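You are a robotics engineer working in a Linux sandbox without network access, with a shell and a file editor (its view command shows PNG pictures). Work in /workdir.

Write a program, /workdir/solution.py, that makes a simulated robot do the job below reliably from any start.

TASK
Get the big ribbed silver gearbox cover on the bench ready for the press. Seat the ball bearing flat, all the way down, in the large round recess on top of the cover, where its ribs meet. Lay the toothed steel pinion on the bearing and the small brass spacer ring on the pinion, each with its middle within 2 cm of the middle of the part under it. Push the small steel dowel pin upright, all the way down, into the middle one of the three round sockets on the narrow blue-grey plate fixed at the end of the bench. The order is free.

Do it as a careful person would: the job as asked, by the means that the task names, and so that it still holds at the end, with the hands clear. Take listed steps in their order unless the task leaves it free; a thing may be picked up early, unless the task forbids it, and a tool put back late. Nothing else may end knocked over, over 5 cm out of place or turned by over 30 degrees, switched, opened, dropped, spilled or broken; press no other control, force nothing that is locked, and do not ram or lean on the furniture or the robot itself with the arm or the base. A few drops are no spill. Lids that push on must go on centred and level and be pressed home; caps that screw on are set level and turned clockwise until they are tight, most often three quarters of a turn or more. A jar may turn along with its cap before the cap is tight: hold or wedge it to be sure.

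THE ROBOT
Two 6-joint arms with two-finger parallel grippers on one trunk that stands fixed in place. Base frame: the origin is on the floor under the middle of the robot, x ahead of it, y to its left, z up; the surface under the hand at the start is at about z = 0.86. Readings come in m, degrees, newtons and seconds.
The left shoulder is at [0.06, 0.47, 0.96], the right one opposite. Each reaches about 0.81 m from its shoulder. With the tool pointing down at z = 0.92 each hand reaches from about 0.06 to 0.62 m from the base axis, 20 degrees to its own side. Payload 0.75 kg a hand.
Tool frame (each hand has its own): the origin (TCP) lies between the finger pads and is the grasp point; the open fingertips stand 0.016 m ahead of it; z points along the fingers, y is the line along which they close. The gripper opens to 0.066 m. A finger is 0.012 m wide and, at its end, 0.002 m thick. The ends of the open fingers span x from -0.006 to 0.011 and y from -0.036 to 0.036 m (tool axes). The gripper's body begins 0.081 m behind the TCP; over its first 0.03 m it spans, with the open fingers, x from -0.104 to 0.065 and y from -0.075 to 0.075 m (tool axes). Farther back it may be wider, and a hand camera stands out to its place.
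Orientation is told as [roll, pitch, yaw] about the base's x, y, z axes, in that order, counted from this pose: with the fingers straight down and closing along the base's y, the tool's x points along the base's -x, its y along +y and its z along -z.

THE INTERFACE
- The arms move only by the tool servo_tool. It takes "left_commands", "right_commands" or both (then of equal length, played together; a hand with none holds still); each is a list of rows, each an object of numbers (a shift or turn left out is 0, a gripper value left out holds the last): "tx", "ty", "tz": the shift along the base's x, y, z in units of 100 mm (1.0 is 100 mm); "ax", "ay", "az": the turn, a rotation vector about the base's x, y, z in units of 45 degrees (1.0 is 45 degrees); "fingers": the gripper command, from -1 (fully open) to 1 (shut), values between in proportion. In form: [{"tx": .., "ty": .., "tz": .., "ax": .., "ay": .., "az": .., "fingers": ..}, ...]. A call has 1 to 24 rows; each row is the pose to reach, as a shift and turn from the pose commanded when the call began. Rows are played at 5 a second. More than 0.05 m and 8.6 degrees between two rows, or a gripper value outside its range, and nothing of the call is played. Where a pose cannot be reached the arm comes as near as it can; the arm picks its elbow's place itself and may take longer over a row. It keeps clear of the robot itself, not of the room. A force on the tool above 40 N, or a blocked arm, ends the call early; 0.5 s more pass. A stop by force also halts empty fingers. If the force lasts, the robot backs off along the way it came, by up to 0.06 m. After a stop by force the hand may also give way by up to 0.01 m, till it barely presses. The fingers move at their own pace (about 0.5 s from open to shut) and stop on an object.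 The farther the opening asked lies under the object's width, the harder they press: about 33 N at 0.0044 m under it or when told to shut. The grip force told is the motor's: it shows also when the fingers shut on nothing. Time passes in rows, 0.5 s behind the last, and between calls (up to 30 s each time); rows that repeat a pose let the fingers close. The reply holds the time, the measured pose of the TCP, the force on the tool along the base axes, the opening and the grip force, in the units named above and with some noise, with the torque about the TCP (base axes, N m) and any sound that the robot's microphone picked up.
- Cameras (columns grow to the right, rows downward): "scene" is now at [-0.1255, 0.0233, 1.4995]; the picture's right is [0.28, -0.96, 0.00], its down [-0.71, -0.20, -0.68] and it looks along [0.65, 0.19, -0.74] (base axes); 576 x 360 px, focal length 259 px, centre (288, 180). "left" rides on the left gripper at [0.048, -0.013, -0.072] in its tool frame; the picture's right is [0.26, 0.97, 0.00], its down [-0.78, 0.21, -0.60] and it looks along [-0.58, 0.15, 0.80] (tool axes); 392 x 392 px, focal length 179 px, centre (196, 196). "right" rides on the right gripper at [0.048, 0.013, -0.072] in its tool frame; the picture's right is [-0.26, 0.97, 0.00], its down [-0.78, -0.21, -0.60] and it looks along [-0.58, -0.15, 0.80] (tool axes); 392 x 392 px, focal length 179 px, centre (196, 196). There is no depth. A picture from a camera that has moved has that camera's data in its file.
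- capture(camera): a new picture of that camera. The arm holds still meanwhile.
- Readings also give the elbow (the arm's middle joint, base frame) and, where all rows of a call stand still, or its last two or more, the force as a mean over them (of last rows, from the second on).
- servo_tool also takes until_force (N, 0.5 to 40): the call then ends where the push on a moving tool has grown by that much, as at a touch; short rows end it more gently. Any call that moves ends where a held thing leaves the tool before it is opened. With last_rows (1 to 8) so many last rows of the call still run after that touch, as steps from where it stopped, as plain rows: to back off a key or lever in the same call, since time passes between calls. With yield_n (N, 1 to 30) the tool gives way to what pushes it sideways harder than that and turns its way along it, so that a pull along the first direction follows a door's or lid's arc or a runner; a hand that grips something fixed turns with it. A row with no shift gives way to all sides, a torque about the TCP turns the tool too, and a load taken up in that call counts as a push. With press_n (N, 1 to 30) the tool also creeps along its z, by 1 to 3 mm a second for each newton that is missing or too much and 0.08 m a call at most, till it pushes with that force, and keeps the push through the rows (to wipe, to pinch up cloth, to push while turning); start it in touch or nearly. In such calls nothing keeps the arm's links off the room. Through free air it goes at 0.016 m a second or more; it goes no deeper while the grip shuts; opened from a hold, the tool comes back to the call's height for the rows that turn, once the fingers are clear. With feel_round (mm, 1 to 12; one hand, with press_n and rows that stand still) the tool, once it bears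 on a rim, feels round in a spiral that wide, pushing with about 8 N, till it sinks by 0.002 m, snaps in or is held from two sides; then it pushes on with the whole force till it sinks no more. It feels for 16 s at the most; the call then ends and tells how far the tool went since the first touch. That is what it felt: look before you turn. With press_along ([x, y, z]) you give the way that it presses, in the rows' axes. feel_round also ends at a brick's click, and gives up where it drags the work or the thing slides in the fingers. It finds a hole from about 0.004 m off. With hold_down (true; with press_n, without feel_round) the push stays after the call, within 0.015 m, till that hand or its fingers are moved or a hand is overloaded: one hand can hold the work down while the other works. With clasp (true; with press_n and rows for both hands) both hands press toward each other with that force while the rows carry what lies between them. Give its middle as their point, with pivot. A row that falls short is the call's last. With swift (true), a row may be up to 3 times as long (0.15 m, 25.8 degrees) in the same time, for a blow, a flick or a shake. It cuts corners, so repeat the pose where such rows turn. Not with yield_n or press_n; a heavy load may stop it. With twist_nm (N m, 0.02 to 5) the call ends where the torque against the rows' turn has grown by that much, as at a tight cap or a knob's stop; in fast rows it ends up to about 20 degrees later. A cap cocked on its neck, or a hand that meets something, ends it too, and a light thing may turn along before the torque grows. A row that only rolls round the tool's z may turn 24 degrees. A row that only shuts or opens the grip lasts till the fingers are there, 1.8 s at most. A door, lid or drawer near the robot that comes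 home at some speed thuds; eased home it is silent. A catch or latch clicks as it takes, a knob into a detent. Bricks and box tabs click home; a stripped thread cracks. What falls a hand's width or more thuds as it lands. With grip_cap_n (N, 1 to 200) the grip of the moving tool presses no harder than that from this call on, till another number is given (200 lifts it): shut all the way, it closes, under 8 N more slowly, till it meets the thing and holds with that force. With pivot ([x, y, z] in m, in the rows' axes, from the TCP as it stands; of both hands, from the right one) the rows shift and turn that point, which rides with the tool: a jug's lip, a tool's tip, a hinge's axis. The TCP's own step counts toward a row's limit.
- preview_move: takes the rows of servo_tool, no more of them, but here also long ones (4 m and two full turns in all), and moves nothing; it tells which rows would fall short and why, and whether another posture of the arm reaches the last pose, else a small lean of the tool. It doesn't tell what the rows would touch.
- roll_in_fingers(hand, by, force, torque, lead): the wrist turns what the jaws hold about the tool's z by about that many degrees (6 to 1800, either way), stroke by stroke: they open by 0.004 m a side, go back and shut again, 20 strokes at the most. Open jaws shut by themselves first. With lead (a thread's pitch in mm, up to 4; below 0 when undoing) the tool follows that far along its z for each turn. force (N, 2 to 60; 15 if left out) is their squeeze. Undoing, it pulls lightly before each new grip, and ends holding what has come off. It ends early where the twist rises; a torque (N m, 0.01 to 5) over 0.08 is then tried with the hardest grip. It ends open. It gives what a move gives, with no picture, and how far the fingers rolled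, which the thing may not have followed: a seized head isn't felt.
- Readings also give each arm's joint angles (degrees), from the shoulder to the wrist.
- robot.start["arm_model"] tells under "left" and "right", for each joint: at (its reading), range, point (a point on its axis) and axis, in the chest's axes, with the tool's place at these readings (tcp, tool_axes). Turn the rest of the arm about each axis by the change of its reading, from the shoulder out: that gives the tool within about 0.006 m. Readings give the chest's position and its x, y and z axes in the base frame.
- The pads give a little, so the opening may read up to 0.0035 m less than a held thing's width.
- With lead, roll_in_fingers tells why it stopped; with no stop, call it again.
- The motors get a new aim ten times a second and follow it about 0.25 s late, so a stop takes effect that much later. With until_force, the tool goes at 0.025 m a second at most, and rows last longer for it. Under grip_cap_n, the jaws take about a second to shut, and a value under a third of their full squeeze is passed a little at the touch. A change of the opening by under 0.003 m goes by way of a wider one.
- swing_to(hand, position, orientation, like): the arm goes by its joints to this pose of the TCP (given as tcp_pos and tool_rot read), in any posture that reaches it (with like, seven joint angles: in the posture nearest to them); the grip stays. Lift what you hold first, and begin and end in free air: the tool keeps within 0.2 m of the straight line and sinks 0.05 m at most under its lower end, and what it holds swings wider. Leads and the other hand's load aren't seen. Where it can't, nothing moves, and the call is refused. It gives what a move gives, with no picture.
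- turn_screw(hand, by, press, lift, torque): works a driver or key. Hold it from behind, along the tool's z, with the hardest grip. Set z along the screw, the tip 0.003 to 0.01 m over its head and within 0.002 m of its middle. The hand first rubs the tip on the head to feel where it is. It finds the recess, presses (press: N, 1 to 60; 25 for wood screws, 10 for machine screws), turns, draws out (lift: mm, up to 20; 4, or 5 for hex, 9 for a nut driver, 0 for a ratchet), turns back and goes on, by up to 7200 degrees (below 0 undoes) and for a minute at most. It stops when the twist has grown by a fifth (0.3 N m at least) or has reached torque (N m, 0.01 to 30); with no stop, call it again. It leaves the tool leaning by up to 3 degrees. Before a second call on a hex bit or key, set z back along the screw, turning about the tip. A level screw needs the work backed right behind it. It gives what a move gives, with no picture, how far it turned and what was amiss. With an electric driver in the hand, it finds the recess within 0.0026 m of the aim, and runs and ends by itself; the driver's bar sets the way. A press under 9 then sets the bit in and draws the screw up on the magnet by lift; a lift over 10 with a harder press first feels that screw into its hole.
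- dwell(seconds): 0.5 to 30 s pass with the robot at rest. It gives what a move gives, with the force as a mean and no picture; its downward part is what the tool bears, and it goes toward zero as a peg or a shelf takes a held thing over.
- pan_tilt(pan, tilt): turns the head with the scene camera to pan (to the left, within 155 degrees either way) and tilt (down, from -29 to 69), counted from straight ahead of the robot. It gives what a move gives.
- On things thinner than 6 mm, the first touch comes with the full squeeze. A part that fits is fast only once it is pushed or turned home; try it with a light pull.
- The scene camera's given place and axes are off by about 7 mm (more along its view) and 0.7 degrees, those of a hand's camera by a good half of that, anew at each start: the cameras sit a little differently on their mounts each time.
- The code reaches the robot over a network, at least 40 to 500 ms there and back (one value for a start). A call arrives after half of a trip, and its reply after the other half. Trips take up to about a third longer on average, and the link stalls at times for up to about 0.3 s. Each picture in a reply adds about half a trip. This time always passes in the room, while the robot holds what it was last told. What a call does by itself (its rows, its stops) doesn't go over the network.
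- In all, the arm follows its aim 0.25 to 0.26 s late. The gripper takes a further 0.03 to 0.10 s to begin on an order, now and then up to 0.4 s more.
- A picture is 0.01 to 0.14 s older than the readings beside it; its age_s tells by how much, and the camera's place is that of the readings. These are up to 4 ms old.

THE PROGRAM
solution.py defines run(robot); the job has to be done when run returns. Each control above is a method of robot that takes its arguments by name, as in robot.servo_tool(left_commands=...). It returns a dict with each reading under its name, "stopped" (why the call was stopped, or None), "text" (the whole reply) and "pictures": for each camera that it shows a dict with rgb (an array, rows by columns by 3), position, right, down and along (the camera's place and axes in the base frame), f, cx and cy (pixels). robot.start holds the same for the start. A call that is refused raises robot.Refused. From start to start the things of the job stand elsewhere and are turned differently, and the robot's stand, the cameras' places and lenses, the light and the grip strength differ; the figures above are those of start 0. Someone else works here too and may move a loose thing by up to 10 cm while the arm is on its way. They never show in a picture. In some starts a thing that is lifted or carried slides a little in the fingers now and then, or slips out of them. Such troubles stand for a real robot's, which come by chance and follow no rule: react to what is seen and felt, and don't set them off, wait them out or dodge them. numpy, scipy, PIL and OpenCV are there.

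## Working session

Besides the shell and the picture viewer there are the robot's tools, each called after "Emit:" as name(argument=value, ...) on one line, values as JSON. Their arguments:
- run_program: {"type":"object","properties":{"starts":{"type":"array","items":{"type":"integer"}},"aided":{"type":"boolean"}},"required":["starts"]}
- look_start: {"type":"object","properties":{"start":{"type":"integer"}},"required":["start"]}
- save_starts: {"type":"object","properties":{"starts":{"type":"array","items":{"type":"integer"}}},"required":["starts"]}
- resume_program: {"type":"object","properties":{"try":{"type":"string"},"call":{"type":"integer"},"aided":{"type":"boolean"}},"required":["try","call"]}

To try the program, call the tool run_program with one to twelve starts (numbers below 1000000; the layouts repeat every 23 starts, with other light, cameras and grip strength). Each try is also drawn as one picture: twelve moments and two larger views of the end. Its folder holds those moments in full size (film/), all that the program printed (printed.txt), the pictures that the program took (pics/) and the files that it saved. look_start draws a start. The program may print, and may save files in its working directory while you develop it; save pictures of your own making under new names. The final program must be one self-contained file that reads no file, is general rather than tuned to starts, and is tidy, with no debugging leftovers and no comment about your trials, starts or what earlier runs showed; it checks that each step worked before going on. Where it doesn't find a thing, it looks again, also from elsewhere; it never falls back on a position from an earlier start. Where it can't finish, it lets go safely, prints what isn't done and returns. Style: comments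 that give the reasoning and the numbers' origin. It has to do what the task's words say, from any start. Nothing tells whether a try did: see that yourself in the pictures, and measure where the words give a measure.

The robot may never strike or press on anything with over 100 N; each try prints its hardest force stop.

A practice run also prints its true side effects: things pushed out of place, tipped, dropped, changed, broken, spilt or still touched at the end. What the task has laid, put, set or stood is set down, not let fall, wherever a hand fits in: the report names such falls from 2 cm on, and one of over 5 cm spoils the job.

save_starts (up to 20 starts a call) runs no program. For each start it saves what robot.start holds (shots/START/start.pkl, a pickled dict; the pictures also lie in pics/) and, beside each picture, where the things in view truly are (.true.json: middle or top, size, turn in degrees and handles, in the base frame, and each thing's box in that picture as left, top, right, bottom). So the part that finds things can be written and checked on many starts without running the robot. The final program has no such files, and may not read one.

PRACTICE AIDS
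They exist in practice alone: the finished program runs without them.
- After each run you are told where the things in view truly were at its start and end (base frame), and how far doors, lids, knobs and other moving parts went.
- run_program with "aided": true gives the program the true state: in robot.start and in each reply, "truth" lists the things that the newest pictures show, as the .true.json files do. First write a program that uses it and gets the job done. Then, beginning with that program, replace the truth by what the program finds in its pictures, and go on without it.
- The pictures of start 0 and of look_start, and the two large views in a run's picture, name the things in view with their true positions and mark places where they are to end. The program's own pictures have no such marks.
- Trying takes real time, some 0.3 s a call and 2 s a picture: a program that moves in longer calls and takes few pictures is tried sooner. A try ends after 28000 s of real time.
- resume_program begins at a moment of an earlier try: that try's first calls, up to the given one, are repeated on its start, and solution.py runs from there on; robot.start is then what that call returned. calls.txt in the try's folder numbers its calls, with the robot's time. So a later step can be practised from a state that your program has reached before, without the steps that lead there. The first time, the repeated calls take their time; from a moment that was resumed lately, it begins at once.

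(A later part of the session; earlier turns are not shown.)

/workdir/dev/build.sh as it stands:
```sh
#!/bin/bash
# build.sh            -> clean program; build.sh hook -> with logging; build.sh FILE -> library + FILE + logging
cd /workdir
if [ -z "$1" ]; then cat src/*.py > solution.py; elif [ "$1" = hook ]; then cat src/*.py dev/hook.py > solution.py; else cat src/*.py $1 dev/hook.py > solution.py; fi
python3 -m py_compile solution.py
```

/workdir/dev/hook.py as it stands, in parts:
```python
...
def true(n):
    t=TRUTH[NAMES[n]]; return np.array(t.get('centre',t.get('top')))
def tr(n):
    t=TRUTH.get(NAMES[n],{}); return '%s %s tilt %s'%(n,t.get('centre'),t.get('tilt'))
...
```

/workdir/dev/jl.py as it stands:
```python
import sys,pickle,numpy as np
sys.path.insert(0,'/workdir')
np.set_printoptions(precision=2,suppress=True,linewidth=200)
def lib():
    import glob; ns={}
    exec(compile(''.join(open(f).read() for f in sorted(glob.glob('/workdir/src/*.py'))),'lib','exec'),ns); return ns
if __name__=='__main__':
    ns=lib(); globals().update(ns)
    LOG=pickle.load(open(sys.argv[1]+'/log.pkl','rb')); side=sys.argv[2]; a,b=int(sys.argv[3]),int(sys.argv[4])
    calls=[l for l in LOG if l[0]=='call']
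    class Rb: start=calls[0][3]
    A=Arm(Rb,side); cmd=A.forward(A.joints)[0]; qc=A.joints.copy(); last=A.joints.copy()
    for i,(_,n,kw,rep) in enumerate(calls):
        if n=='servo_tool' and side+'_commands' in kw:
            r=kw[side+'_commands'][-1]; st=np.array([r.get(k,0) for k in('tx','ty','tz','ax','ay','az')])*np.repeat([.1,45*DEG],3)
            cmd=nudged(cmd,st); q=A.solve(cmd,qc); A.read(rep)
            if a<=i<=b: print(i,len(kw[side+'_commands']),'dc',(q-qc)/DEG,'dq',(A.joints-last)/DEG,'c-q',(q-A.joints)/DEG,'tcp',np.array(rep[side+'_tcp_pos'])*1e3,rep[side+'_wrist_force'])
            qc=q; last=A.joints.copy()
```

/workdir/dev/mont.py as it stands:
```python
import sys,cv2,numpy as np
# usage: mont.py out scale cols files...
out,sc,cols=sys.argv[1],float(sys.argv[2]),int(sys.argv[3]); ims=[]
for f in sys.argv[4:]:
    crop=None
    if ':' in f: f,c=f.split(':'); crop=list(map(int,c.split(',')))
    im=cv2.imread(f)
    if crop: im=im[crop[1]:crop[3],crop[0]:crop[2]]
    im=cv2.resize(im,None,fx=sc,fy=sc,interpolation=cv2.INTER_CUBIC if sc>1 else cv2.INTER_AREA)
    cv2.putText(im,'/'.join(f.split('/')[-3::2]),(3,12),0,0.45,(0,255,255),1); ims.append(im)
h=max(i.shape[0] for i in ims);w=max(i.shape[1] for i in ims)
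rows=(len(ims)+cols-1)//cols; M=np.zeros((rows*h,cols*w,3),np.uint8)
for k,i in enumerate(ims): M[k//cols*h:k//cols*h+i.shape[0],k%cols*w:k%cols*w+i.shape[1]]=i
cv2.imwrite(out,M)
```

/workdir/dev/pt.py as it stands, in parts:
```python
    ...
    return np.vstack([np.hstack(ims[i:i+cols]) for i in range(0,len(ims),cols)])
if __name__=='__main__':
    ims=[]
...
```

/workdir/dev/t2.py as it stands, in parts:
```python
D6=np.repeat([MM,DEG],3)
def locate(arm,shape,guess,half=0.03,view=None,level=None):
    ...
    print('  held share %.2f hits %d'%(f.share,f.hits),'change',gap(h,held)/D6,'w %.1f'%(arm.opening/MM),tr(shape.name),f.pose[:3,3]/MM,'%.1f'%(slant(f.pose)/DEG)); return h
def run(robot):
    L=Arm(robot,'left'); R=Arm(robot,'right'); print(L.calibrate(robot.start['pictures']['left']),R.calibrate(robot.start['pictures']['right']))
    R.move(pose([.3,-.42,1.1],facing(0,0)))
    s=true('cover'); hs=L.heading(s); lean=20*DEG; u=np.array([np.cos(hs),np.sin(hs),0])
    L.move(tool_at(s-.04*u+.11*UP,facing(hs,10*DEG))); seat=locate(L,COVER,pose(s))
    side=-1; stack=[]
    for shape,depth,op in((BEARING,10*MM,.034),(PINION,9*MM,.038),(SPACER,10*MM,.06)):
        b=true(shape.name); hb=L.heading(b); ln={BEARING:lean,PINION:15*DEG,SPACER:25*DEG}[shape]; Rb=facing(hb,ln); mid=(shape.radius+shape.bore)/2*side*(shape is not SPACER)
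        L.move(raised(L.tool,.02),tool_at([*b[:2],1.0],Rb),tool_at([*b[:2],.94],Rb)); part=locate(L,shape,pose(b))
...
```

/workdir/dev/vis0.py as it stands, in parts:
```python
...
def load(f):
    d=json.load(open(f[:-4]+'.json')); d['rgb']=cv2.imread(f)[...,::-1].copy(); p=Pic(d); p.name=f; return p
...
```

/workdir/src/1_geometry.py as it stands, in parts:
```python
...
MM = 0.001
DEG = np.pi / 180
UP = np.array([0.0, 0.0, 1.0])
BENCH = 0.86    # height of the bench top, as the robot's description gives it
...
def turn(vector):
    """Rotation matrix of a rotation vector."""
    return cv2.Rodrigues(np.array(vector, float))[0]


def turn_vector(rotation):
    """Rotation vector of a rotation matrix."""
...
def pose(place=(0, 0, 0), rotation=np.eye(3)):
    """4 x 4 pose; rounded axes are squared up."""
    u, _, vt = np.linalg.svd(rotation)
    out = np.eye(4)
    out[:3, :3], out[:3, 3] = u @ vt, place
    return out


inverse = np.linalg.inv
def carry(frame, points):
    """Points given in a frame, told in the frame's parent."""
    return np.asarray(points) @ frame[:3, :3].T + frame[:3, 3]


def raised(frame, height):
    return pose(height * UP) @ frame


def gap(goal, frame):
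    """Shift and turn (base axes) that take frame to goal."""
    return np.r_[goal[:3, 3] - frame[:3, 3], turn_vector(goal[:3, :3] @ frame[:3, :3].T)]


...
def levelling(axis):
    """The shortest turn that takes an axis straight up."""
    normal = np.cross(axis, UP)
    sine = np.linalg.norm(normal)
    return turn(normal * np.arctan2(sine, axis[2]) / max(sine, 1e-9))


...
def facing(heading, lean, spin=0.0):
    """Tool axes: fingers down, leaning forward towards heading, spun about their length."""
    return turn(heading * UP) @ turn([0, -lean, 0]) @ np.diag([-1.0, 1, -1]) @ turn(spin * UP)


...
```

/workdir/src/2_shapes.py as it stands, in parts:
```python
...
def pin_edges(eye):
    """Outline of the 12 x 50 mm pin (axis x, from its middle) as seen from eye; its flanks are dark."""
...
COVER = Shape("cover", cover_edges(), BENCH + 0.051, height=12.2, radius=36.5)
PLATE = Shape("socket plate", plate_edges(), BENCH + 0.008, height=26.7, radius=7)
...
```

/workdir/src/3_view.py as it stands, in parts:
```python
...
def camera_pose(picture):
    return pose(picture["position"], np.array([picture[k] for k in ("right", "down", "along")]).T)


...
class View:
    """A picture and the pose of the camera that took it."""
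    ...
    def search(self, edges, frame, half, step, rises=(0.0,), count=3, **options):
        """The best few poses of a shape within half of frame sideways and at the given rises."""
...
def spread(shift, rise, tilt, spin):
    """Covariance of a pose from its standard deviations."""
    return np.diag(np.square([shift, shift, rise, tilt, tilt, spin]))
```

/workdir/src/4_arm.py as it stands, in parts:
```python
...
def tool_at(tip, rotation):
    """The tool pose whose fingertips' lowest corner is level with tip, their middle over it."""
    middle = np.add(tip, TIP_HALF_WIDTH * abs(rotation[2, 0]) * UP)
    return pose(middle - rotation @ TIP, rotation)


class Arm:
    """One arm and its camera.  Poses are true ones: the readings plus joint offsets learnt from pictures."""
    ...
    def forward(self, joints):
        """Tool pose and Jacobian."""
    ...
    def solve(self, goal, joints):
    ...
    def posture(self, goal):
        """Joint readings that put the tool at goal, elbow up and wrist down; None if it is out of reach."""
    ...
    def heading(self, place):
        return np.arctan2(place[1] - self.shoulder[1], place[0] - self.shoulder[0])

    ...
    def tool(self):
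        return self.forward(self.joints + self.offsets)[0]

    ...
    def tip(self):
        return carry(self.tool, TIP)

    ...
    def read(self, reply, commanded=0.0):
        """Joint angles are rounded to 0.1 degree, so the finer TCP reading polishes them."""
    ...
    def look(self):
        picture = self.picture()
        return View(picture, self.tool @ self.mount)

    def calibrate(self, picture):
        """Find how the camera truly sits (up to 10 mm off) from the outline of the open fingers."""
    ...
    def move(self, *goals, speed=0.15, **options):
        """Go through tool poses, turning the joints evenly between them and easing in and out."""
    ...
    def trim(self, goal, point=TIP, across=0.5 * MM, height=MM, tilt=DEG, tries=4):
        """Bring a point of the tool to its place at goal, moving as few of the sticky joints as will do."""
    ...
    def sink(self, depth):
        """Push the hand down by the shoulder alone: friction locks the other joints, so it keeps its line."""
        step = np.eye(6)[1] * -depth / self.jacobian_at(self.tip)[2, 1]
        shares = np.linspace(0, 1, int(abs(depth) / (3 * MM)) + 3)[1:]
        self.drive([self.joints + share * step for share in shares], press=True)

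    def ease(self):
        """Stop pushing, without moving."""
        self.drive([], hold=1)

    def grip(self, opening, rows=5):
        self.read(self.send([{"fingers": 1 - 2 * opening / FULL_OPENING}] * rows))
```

View /workdir/v/a.png

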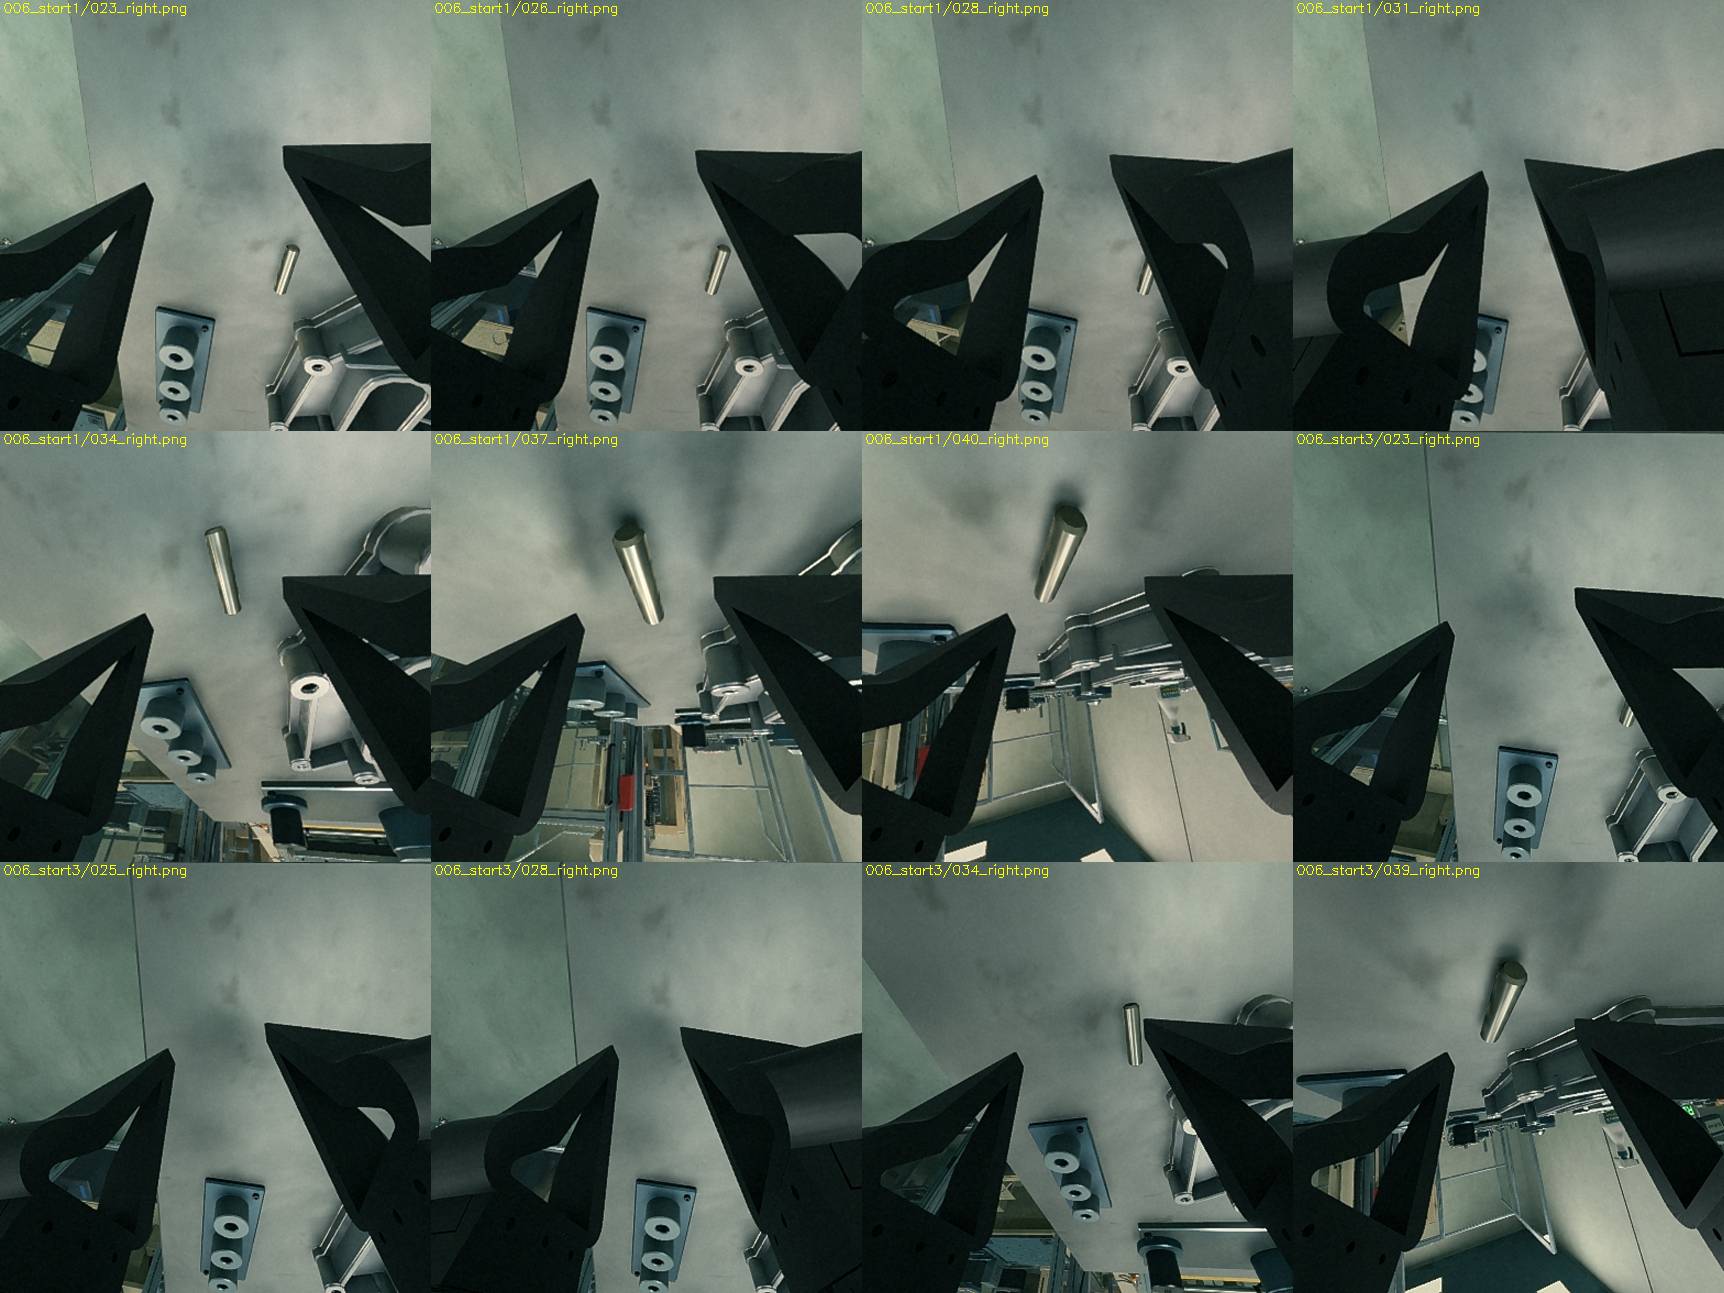

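```bash
cd /workdir; python3 dev/pt.py
```

```text
1/pics/023 [0.58 0.42 0.39 0.38 0.37] 0.8780487804878049 [436.1  -49.48 869.53] [ 1.   -0.03  0.01] 0.3037576675415039
1/pics/034 [0.51 0.4  0.31 0.28 0.25] 0.4146341463414634 [433.2  -44.67 867.37] [1. 0. 0.] 0.3167080879211426
1/pics/037 [0.59 0.27 0.25 0.24 0.23] 0.7926829268292683 [435.76 -58.99 858.45] [1.   0.01 0.06] 0.31099486351013184
1/pics/040 [0.53 0.53 0.51 0.43 0.38] 0.41975308641975306 [481.12 -17.07 865.05] [-0.7   0.72 -0.  ] 0.2955586910247803
3/pics/034 [0.51 0.34 0.3  0.29 0.28] 0.926829268292683 [445.68   1.37 864.32] [1.   0.04 0.04] 0.33305835723876953
3/pics/039 [0.56 0.36 0.33 0.24 0.21] 0.34146341463414637 [443.24 -12.02 862.33] [ 1.   -0.07  0.01] 0.3065168857574463
```

```bash
cd /workdir; python3 - <<'E'
s=open('dev/t2.py').read()
head=s[:s.index('def run(')]
open('dev/t3.py','w').write(head+'''
def pinloc(arm,guess,half,yaws,view=None):
    view=view or arm.look(); best=[]; eye=view.camera[:3,3]
    for yaw in yaws:
        fr=pose([*guess[:2,3],BENCH+.006],turn((yaw+np.arctan2(guess[1,0],guess[0,0]))*UP)); best+=view.search(pin_edges(carry(inverse(fr),eye)),fr,half,MM,(-.003,0,.003),count=1,samples=50)
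    best.sort(key=lambda b:-b[0]); fr=best[0][1]; exp=fr.copy(); exp[2,3]=BENCH+.006
    for k in range(2):
        fit=view.fit(pin_edges(carry(inverse(fr),eye)),fr,spread(.01,.002,.5*DEG,10*DEG),expected=exp); fr=fit.pose
    print('pin score %.2f share %.2f'%(best[0][0],fit.share),fr[:3,3]/MM,fr[:3,0]/DEG,tr('pin')); return fr
def run(robot):
    L=Arm(robot,'left'); R=Arm(robot,'right'); print(L.calibrate(robot.start['pictures']['left']),R.calibrate(robot.start['pictures']['right']))
    L.move(pose([.3,.6,1.1],facing(0,0)))
    s=true('cover'); so=true('plate'); p=true('pin'); hs=R.heading(s); u=np.array([np.cos(hs),np.sin(hs),0])
    R.move(tool_at(s-.2*u+.12*UP,facing(hs,15*DEG))); seat=locate(R,COVER,pose(s),.04)
    hp=R.heading(so); az=hp-15*DEG; Rf=facing(az,50*DEG,np.pi); u=np.array([np.cos(az),np.sin(az),0])
    R.move(tool_at(so-.02*u+.13*UP,Rf)); print(R.joints/DEG); plate=locate(R,PLATE,pose(so),.04)
    R.move(tool_at(plate[:3,3]-.01*u+.07*UP,Rf)); plate=locate(R,PLATE,plate,.01)
    hb=R.heading(p); R.move(raised(R.tool,.06),tool_at([p[0]+.01,p[1],.99],facing(hb/2,10*DEG)),tool_at([p[0]+.01,p[1],.94],facing(hb/2,10*DEG)))
    pin=pinloc(R,pose(p),.03,np.arange(-20,21,5)*DEG)
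    def grasp(pin):
        yaw=np.arctan2(pin[1,0],pin[0,0]); return tool_at([*carry(pin,[-.013,0,0])[:2],BENCH+.001],facing(yaw,40*DEG))
    R.move(raised(grasp(pin),.03)); pin=pinloc(R,pin,.008,np.arange(-4,5,2)*DEG); R.grip(.04,3)
    R.move(raised(grasp(pin),.016),speed=.05); R.trim(raised(grasp(pin),.014),across=MM,height=2*MM); pin=pinloc(R,pin,.005,[0])
    g=grasp(pin); R.move(raised(g,.002),speed=.03); R.trim(g,across=MM); print('  at',gap(g,R.tool)/D6,R.joints/DEG); pin=pinloc(R,pin,.004,[0])
    held=inverse(R.tool)@pin; print('held',held[:3,3]/MM,held[:3,0]/DEG)
    R.grip(0,8); R.look(); print('w',R.opening,tr('pin'))
    a=held[:3,0]*[1,0,1]; a/=np.linalg.norm(a); tip=(held[:3,3]+.025*held[:3,0])*[1,0,1]
    R.move(raised(R.tool,.04),speed=.06); R.look(); print('w',R.opening,tr('pin'))
    def over(plate,h):
        Rr=levelling(-Rf@a)@Rf; return pose(plate[:3,3]+(PLATE.height+h)*UP-Rr@tip,Rr)
    R.move(raised(R.tool,.1),over(plate,.08),over(plate,.03)); plate=locate(R,PLATE,plate,.008); print(tr('pin'),(carry(R.tool,tip)-plate[:3,3])/MM)
    R.move(over(plate,.01),speed=.05)
    for k in range(4):
        plate=locate(R,PLATE,plate,.004); e=carry(R.tool,tip)-plate[:3,3]; print('  rel',e/MM,R.tool[:3,:3]@a/DEG,tr('pin'),(carry(R.tool,tip-.025*a)-plate[:3,3]+so)/MM)
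        if k and np.hypot(*e[:2])<.5*MM: break
        R.trim(over(plate,.004),tip,across=.4*MM,height=2*MM)
    for d in (.012,.03):
        z=R.tip[2]; R.sink(d); print('  sank',(z-R.tip[2])/MM,LAST['right_wrist_force']); plate=locate(R,PLATE,plate,.003); print('  rel',(carry(R.tool,tip)-plate[:3,3])/MM,tr('pin'))
    R.ease(); R.grip(.03); R.look(); R.move(raised(R.tool,.03),speed=.05); R.grip(.066); R.look(); print(tr('pin')); R.move(raised(R.tool,.03)); R.look()
''')
E
dev/build.sh dev/t3.py
```

```text
(no output)
```

Emit:
run_program(starts=[1], aided=true)

```text
start 1: the program ran to its end; ended at 5 s after 1 calls; force stops 0; side effects: none; picture: runs/009_start1/film.png
truly, at the start (base frame, m): ball bearing middle [0.322, 0.22, 0.868], turned 26.0 degrees; cover bearing seat top [0.57, 0.22, 0.911], turned -44.0 degrees; steel pinion middle [0.338, 0.368, 0.871], turned 29.0 degrees; twelve millimetre brass spacer middle [0.299, 0.039, 0.866], turned -108.0 degrees; dowel pin middle [0.445, -0.06, 0.866], turned -90.0 degrees; middle dowel socket top [0.63, -0.15, 0.868], turned -90.0 degrees; gearbox cover middle [0.575, 0.171, 0.895], turned -90.0 degrees; upper bench drawer middle [0.439, 0.147, 0.713], slid to 0.0 (shut 0.0, open 0.38); sponge middle [0.45, 0.55, 0.876]
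truly, at the end (base frame, m): ball bearing middle [0.322, 0.22, 0.868], turned 26.0 degrees; cover bearing seat top [0.57, 0.22, 0.911], turned -44.0 degrees; steel pinion middle [0.338, 0.368, 0.871], turned 29.0 degrees; twelve millimetre brass spacer middle [0.299, 0.039, 0.866], turned -108.0 degrees; dowel pin middle [0.445, -0.06, 0.866], turned -90.0 degrees; middle dowel socket top [0.63, -0.15, 0.868], turned -90.0 degrees; sponge middle [0.45, 0.55, 0.876]; gearbox cover middle [0.575, 0.171, 0.895], turned -90.0 degrees
truly, parts that move: upper bench drawer slides from 0 (shut) to 380 (open) mm: 0 at the start, 0 to 0 on the way, 0 at the end
True True
Traceback (most recent call last):
  File "solution.py", line 655, in run
    try: _run(Spy(robot))
         ~~~~^^^^^^^^^^^^
  File "solution.py", line 602, in run
    R.move(tool_at(s-.2*u+.12*UP,facing(hs,15*DEG))); seat=locate(R,COVER,pose(s),.04)
    ~~~~~~^^^^^^^^^^^^^^^^^^^^^^^^^^^^^^^^^^^^^^^^^^
  File "solution.py", line 530, in move
    raise Trouble(f"the {self.side} arm does not reach {np.round(goal[:3, 3], 2)}")
<run_path>.Trouble: the right arm does not reach [0.5 0.1 1.1]
```

```bash
cd /workdir; python3 - <<'E'
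s=open('dev/t3.py').read()
s=s.replace("    R.move(tool_at(s-.2*u+.12*UP,facing(hs,15*DEG))); seat=locate(R,COVER,pose(s),.04)\n","")
s=s.replace("    hb=R.heading(p); R.move(raised(R.tool,.06),","    R.move(raised(R.tool,.06),tool_at(plate[:3,3]+[-.07,0,.11],facing(10*DEG,10*DEG))); plate=locate(R,PLATE,plate,.015)\n    hb=R.heading(p); R.move(")
open('dev/t3.py','w').write(s)
E
dev/build.sh dev/t3.py
```

```text
(no output)
```

Emit:
run_program(starts=[1], aided=true)

```text
start 1: the program ran to its end; ended at 20 s after 6 calls; force stops 0; side effects: none; picture: runs/010_start1/film.png
truly, at the start (base frame, m): ball bearing middle [0.322, 0.22, 0.868], turned 26.0 degrees; cover bearing seat top [0.57, 0.22, 0.911], turned -44.0 degrees; steel pinion middle [0.338, 0.368, 0.871], turned 29.0 degrees; twelve millimetre brass spacer middle [0.299, 0.039, 0.866], turned -108.0 degrees; dowel pin middle [0.445, -0.06, 0.866], turned -90.0 degrees; middle dowel socket top [0.63, -0.15, 0.868], turned -90.0 degrees; gearbox cover middle [0.575, 0.171, 0.895], turned -90.0 degrees; upper bench drawer middle [0.439, 0.147, 0.713], slid to 0.0 (shut 0.0, open 0.38); sponge middle [0.45, 0.55, 0.876]
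truly, at the end (base frame, m): ball bearing middle [0.322, 0.22, 0.868], turned 26.0 degrees; cover bearing seat top [0.57, 0.22, 0.911], turned -44.0 degrees; steel pinion middle [0.338, 0.368, 0.871], turned 29.0 degrees; twelve millimetre brass spacer middle [0.299, 0.039, 0.866], turned -108.0 degrees; dowel pin middle [0.445, -0.06, 0.866], turned -90.0 degrees; middle dowel socket top [0.63, -0.15, 0.868], turned -90.0 degrees; sponge middle [0.45, 0.55, 0.876]; gearbox cover middle [0.575, 0.171, 0.895], turned -90.0 degrees; upper bench drawer middle [0.439, 0.147, 0.713], slid to 0.0 (shut 0.0, open 0.38)
truly, parts that move: upper bench drawer slides from 0 (shut) to 380 (open) mm: 0 at the start, 0 to 0 on the way, 0 at the end
True True
[  35.4   26.3   76.3  -30.    35.8 -140.9]
socket plate share 0.98 hits 362 dz -2.1 slant 4.5 -> [ 627.7 -164.   868.6] 0.1 off [ 0.  -0.3  0.2 -3.   1.3 -1.6]
socket plate share 0.94 hits 346 dz 1.0 slant 0.4 -> [ 629.4 -163.   868.3] 0.1 off [ 0.  -0.  -0.2 -3.1  1.5 -1.8]
Traceback (most recent call last):
  File "solution.py", line 655, in run
    try: _run(Spy(robot))
         ~~~~^^^^^^^^^^^^
  File "solution.py", line 605, in run
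    R.move(raised(R.tool,.06),tool_at(plate[:3,3]+[-.07,0,.11],facing(10*DEG,10*DEG))); plate=locate(R,PLATE,plate,.015)
    ~~~~~~^^^^^^^^^^^^^^^^^^^^^^^^^^^^^^^^^^^^^^^^^^^^^^^^^^^^^^^^^^^^^^^^^^^^^^^^^^^^
  File "solution.py", line 530, in move
    raise Trouble(f"the {self.side} arm does not reach {np.round(goal[:3, 3], 2)}")
<run_path>.Trouble: the right arm does not reach [ 0.6 -0.2  1. ]
```

```bash
cd /workdir; python3 - <<'E'
s=open('dev/t3.py').read()
s=s.replace("tool_at(plate[:3,3]+[-.07,0,.11],facing(10*DEG,10*DEG))","next(T for T in (tool_at(plate[:3,3]+[-.075,-.03,.11],facing(hp,l*DEG)) for l in range(5,40,3)) if R.posture(T) is not None)")
s=s.replace("R.move(raised(R.tool,.06),next","R.move(raised(R.tool,.04),next")
s=s.replace("[p[0]+.01,p[1],.99],facing(hb/2,10*DEG)","[p[0]+.0,p[1],.98],facing(hb*.8,20*DEG)").replace("[p[0]+.01,p[1],.94],facing(hb/2,10*DEG)","[p[0]+.0,p[1],.93],facing(hb*.8,20*DEG)")
open('dev/t3.py','w').write(s)
E
dev/build.sh dev/t3.py
```

```text
(no output)
```

Emit:
run_program(starts=[1], aided=true)

```text
start 1: the program ran to its end; ended at 125 s after 61 calls; force stops 1, the hardest at 40 N; side effects: none; picture: runs/011_start1/film.png
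truly, at the start (base frame, m): ball bearing middle [0.322, 0.22, 0.868], turned 26.0 degrees; cover bearing seat top [0.57, 0.22, 0.911], turned -44.0 degrees; steel pinion middle [0.338, 0.368, 0.871], turned 29.0 degrees; twelve millimetre brass spacer middle [0.299, 0.039, 0.866], turned -108.0 degrees; dowel pin middle [0.445, -0.06, 0.866], turned -90.0 degrees; middle dowel socket top [0.63, -0.15, 0.868], turned -90.0 degrees; gearbox cover middle [0.575, 0.171, 0.895], turned -90.0 degrees; upper bench drawer middle [0.439, 0.147, 0.713], slid to 0.0 (shut 0.0, open 0.38); sponge middle [0.45, 0.55, 0.876]
truly, at the end (base frame, m): ball bearing middle [0.322, 0.22, 0.868], turned 26.0 degrees; cover bearing seat top [0.57, 0.22, 0.911], turned -44.0 degrees; steel pinion middle [0.338, 0.368, 0.871], turned 29.0 degrees; twelve millimetre brass spacer middle [0.299, 0.039, 0.866], turned -108.0 degrees; dowel pin middle [0.539, -0.043, 0.866], turned 90.0 degrees; middle dowel socket top [0.63, -0.15, 0.868], turned -90.0 degrees; sponge middle [0.45, 0.55, 0.876]; gearbox cover middle [0.575, 0.171, 0.895], turned -90.0 degrees; upper bench drawer middle [0.439, 0.147, 0.713], slid to 0.0 (shut 0.0, open 0.38)
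truly, parts that move: upper bench drawer slides from 0 (shut) to 380 (open) mm: 0 at the start, 0 to 0 on the way, 0 at the end; lower bench drawer slides from 0 (shut) to 380 (open) mm: 0 at the start, 0 to 0 on the way, 0 at the end
ket plate share 0.92 hits 341 dz 1.3 slant 0.2 -> [ 628.8 -164.1  868.3] 0.0 off [ 0.  -0.2  0.1 -3.   1.5 -1.7]
socket plate share 0.98 hits 361 dz -10.1 slant 2.1 -> [ 630.  -167.5  866.9] 0.3 off [ 0.  -3.2  4.5 -4.7 -0.9 -0.4]
pin score 0.63 share 0.83 [446.3 -77.3 866.7] [57.3  0.2  0. ] pin [0.445, -0.06, 0.866] tilt 90
pin score 0.03 share 0.00 [454.3 -83.4 866. ] [57.2 -3.7 -0. ] pin [0.539, -0.043, 0.866] tilt 90
pin score 0.03 share 0.00 [459.3 -88.4 866. ] [57.2 -3.7  0. ] pin [0.539, -0.043, 0.866] tilt 90
  at [-0.6 -2.  -6.2 -0.4  0.5 -0.4] [ 57.4  34.   84.7 -43.9  49.6  90.9]
pin score 0.05 share 0.00 [463.3 -91.1 866. ] [57.2 -2.3 -0. ] pin [0.539, -0.043, 0.866] tilt 90
held [-5.4 -4.9 29.3] [-43.6   1.   37.2]
  [stop] stopped in row 1 (right hand): the force on the tool passed its limit at 40 N (the readings are from after the stop); the commanded pose is now the measured one
w 0.0 pin [0.539, -0.043, 0.866] tilt 90
w 0.0328 pin [0.539, -0.043, 0.866] tilt 90
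socket plate share 0.92 hits 323 dz 6.5 slant 0.8 -> [ 616.7 -170.6  869.3] 0.1 off [ 0.  -3.5  5.8 -4.6 -1.4 -0.7]
pin [0.539, -0.043, 0.866] tilt 90 [ 7.8  0.2 49.1]
socket plate share 0.89 hits 318 dz 0.5 slant 0.1 -> [ 613.2 -169.8  868.2] 0.0 off [ 0.  -3.5  5.8 -4.6 -1.4 -0.7]
  rel [ 2.5  0.4 34. ] [ -0.1  -0.1 -57.3] pin [0.539, -0.043, 0.866] tilt 90 [ 632.6 -149.5  927. ]
socket plate share 0.87 hits 309 dz 0.2 slant 0.1 -> [ 613.4 -170.1  868. ] 0.0 off [ 0.  -3.4  5.8 -4.6 -1.4 -0.7]
  rel [ 1.   0.4 33.6] [ -0.8   0.  -57.3] pin [0.539, -0.043, 0.866] tilt 90 [ 631.3 -149.6  926.6]
socket plate share 0.88 hits 309 dz 0.5 slant 0.1 -> [ 613.6 -170.4  868.1] 0.0 off [ 0.  -3.4  5.8 -4.6 -1.3 -0.7]
  rel [-0.4  0.5 28.8] [ -1.4  -0.6 -57.3] pin [0.539, -0.043, 0.866] tilt 90 [ 630.1 -149.2  921.8]
socket plate share 0.87 hits 311 dz -0.1 slant 0.1 -> [ 613.6 -170.3  868. ] 0.1 off [ 0.  -3.4  5.8 -4.6 -1.4 -0.8]
  rel [-0.  -0.  31.2] [ -1.4  -0.5 -57.3] pin [0.539, -0.043, 0.866] tilt 90 [ 630.5 -149.8  924.2]
  sank 4.93838028210547 [0.8, -0.2, 5.9]
socket plate share 0.87 hits 310 dz -0.0 slant 0.1 -> [ 613.6 -170.   868. ] 0.0 off [ 0.  -3.4  5.8 -4.6 -1.4 -0.8]
  rel [ 1.1 -1.1 25.9] pin [0.539, -0.043, 0.866] tilt 90
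  sank 24.754933726425342 [-4.5, -3.4, 2.2]
socket plate share 0.78 hits 251 dz 0.5 slant 0.1 -> [ 613.8 -169.   868.3] 0.1 off [ 0.  -3.4  5.8 -4.6 -1.4 -0.8]
  rel [-2.7 -3.2  0.1] pin [0.539, -0.043, 0.866] tilt 90
pin [0.539, -0.043, 0.866] tilt 90
```

```bash
cd /workdir; head -8 runs/011_start1/printed.txt | cut -c1-150; P=runs/011_start1/pics; ls $P/*.png | tr '\n' ' '; python3 dev/mont.py v/a.png 1.1 4 $(ls $P/*right.png | sed -n '2,8p;11,14p;17p')
```

```text
True True
[  35.4   26.3   76.4  -29.8   35.8 -140.8]
socket plate share 0.98 hits 360 dz -2.0 slant 4.5 -> [ 627.2 -164.3  868.6] 0.1 off [ 0.  -0.4  0.3 -3.   1.4 -1.6]
socket plate share 0.92 hits 341 dz 1.3 slant 0.2 -> [ 628.8 -164.1  868.3] 0.0 off [ 0.  -0.2  0.1 -3.   1.5 -1.7]
socket plate share 0.98 hits 361 dz -10.1 slant 2.1 -> [ 630.  -167.5  866.9] 0.3 off [ 0.  -3.2  4.5 -4.7 -0.9 -0.4]
pin score 0.63 share 0.83 [446.3 -77.3 866.7] [57.3  0.2  0. ] pin [0.445, -0.06, 0.866] tilt 90
pin score 0.03 share 0.00 [454.3 -83.4 866. ] [57.2 -3.7 -0. ] pin [0.539, -0.043, 0.866] tilt 90
pin score 0.03 share 0.00 [459.3 -88.4 866. ] [57.2 -3.7  0. ] pin [0.539, -0.043, 0.866] tilt 90
runs/011_start1/pics/000_left.png runs/011_start1/pics/000_right.png runs/011_start1/pics/000_scene.png runs/011_start1/pics/006_right.png runs/011_start1/pics/009_right.png runs/011_start1/pics/013_right.png runs/011_start1/pics/016_right.png runs/011_start1/pics/019_right.png runs/011_start1/pics/025_right.png runs/011_start1/pics/033_right.png runs/011_start1/pics/035_right.png runs/011_start1/pics/037_right.png runs/011_start1/pics/044_right.png runs/011_start1/pics/046_right.png runs/011_start1/pics/053_right.png runs/011_start1/pics/059_right.png runs/011_start1/pics/065_right.png runs/011_start1/pics/068_right.png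 runs/011_start1/pics/070_right.png runs/011_start1/pics/074_right.png runs/011_start1/pics/078_right.png runs/011_start1/pics/080_right.png 
```

View /workdir/v/a.png

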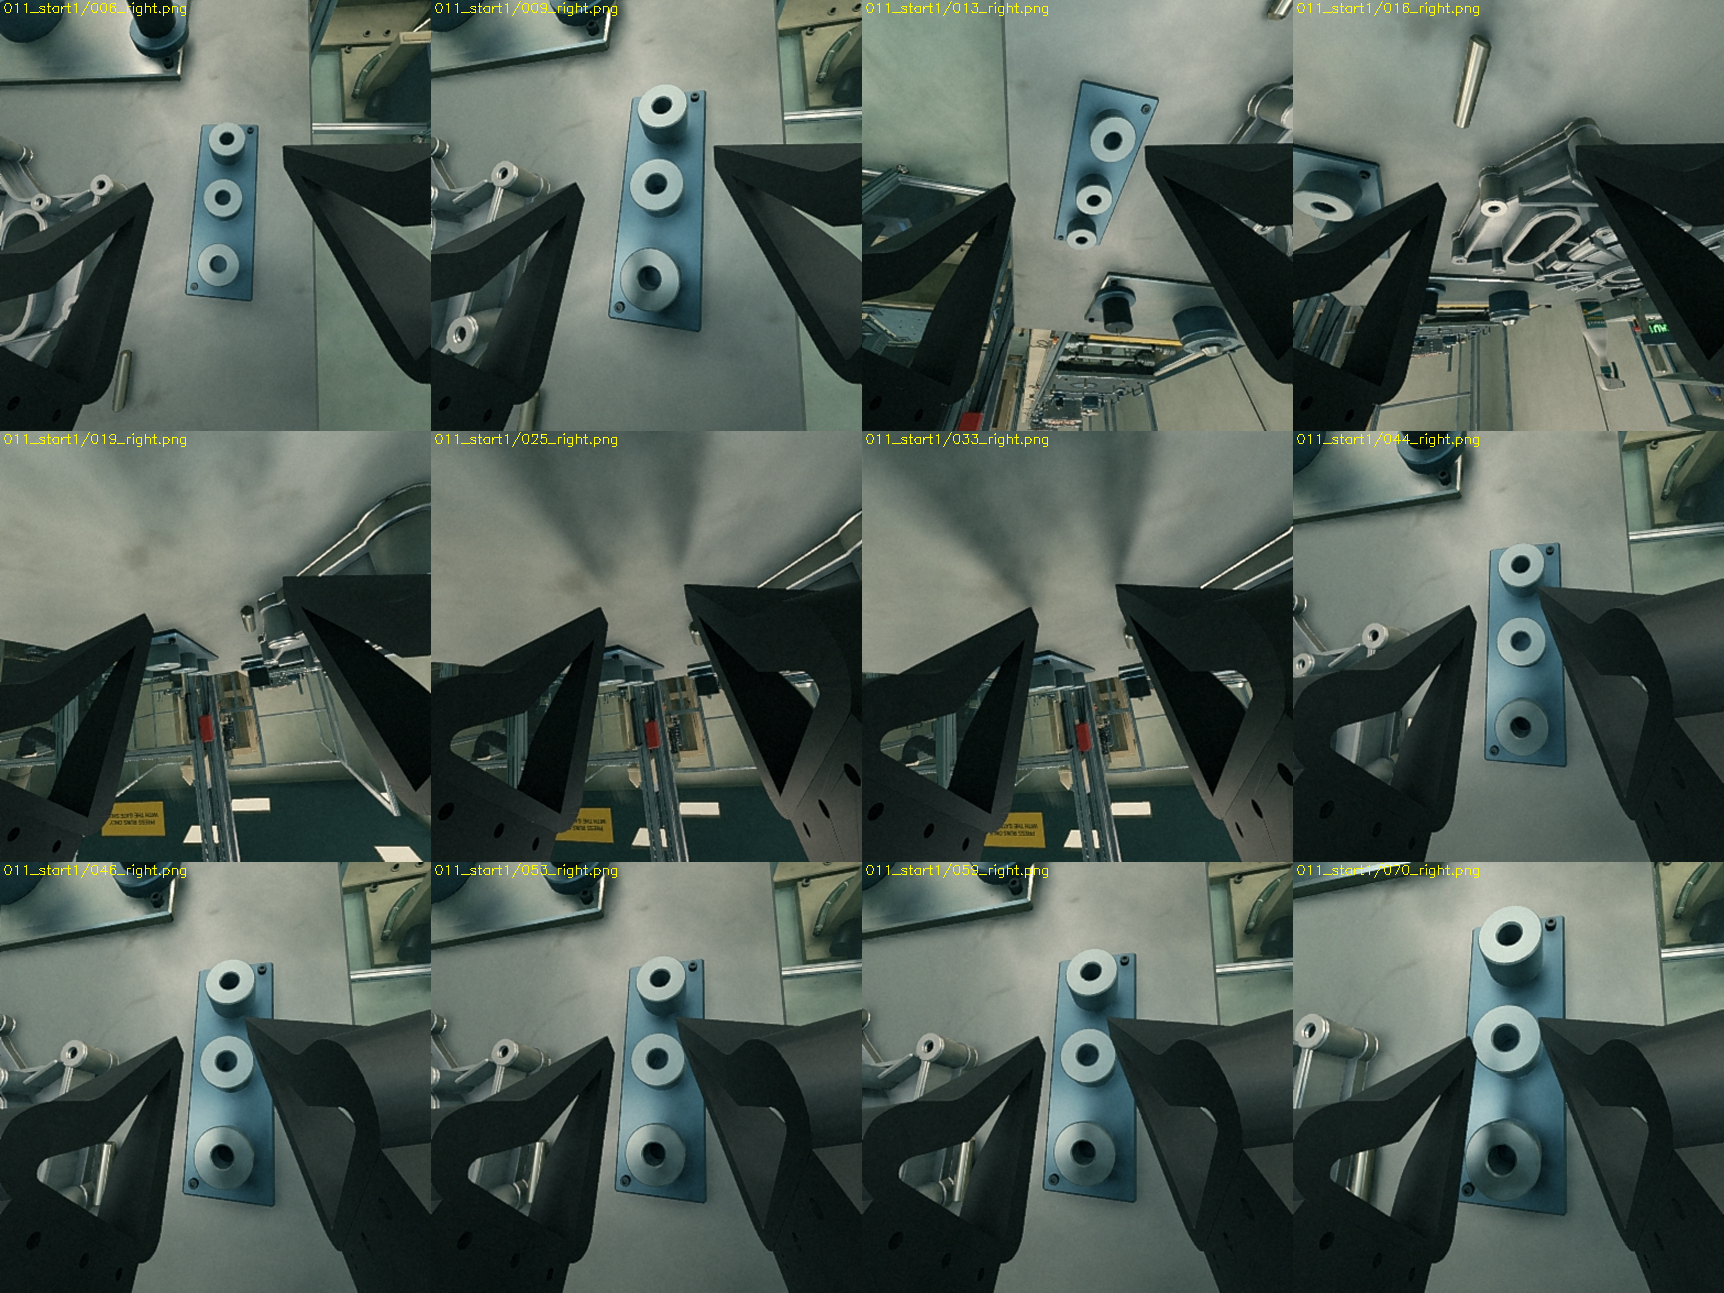

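```bash
cd /workdir
cat > dev/ek.py <<'E'
from pt import *
from scipy.optimize import least_squares
def replay(run,side):
    LOG=pickle.load(open(run+'/log.pkl','rb'))
    class Rb: start=LOG[0][3]
    A=Arm(Rb,side); A.calibrate(Rb.start['pictures'][side]); out=[]; n=-1; pic=None
    for l in LOG:
        if l[0]=='call':
            n+=1; rep=l[3]
            if l[1]=='servo_tool': A.read(rep)
            if l[1]=='capture':
                pic=None
                if side in rep['pictures']:
                    pic=rep['pictures'][side]; q=A.solve(camera_pose(pic)@inverse(A.told_mount),A.joints); A.joints=q
                    out.append(dict(n=n,q=q.copy(),pic=pic,fits=[],w=A.opening,truth={t['name']:t for t in rep.get('truth') or []}))
        elif pic is not None: out[-1]['fits'].append(l[1:])
    return A,out
if __name__=='__main__':
    A,out=replay('runs/011_start1','right'); print('mount shift',(A.mount@inverse(A.told_mount))[:3,3]/MM,turn_vector((A.mount@inverse(A.told_mount))[:3,:3])/DEG)
    obs=[]
    for o in out:
        f=[f for f in o['fits'] if len(f[0])==len(PLATE.edges)]
        if f:
            f=max(f,key=lambda f:f[3]); v=View(o['pic'],np.eye(4)); g=v.fit(PLATE.edges,f[1],spread(.02,.02,5*DEG,5*DEG),(2,2,1.5,1.5)); obs.append((o,g))
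    obs=obs[:4]+obs[8:9]; qb=[o for o in out][6]['q']
    def res(x,show=False):
        r=[]; M=A.mount@pose(x[6:9],turn(x[9:12]))
        for o,g in obs:
            C=A.forward(o['q']+x[:6])[0]@M; P=C@g.pose; e=gap(pose([.63,-.15,.868]),P); J=np.kron(np.eye(2),C[:3,:3]); S=J@g.cover@J.T+spread(MM,MM,.1*DEG,1*DEG)
            r+=list(np.linalg.solve(np.linalg.cholesky(S),e))
            if show: print(o['n'],o['q']/DEG,e/np.repeat([MM,DEG],3),np.sqrt(np.diag(S))/np.repeat([MM,DEG],3))
        T=A.forward(qb+x[:6])[0]; z=min(carry(T,np.array([[8.6,s*20,15.3] for s in(1,-1)])*MM)[:,2])-BENCH
        if show: print('bench contact',z/MM)
        return np.r_[r,x[:6]/(3*DEG),x[6:9]/(.7*MM),x[9:]/(.4*DEG)]
    s=least_squares(res,np.zeros(12),x_scale=1e-3); print(s.x[:6]/DEG,s.x[6:9]/MM,s.x[9:]/DEG,s.cost); res(s.x,True)
E
python3 dev/ek.py
```

```text
Traceback (most recent call last):
  File "/workdir/dev/ek.py", line 19, in <module>
    A,out=replay('runs/011_start1','right'); print('mount shift',(A.mount@inverse(A.told_mount))[:3,3]/MM,turn_vector((A.mount@inverse(A.told_mount))[:3,:3])/DEG)
          ~~~~~~^^^^^^^^^^^^^^^^^^^^^^^^^^^
  File "/workdir/dev/ek.py", line 15, in replay
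    out.append(dict(n=n,q=q.copy(),pic=pic,fits=[],w=A.opening,truth={t['name']:t for t in rep.get('truth') or []}))
                          ^^^^^^
AttributeError: 'NoneType' object has no attribute 'copy'
```

```bash
cd /workdir; sed -i 's/q=A.solve(camera_pose(pic)@inverse(A.told_mount),A.joints); A.joints=q/q=A.solve(camera_pose(pic)@inverse(A.told_mount),A.joints)\n                    if q is None: print("none",n,A.joints\/DEG); q=A.joints\n                    A.joints=q/' dev/ek.py; python3 dev/ek.py
```

```text
none 9 [ 29.29  55.58  13.58   2.7  107.28   3.  ]
mount shift [-6.46 -1.29  0.99] [0.11 0.09 0.3 ]
[ 1.17  1.38 -2.62 -4.48  1.89 -0.45] [0.7  1.41 0.83] [-1.22  0.19 -0.1 ] 55.272699562550955
4 [  35.45   26.36   76.54  -30.19   35.62 -140.35] [ 1.24  1.05 -2.26  0.17  0.1  -0.68] [1.   1.   1.03 0.27 0.23 1.  ]
6 [  33.85   29.21   84.08  -37.66   22.14 -127.49] [-0.01 -0.6  -2.02 -0.06  0.07 -0.88] [1.   1.   1.01 0.22 0.16 1.  ]
9 [ 29.29  55.58  13.58   2.7  107.28   3.  ] [-1.42  0.38  7.94 -0.6   0.08 -1.14] [1.02 1.01 1.04 0.27 0.21 1.  ]
32 [  33.61   33.21   71.09  -26.22   34.53 -138.83] [ 1.12  0.54 -1.85 -0.08 -0.14 -0.91] [1.   1.   1.01 0.25 0.18 1.  ]
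51 [  33.5    32.04   78.88  -32.27   26.35 -131.87] [ 0.38 -0.25 -1.72 -0.14 -0.12 -0.95] [1.   1.   1.01 0.21 0.15 1.  ]
bench contact 4.875126890603543
```

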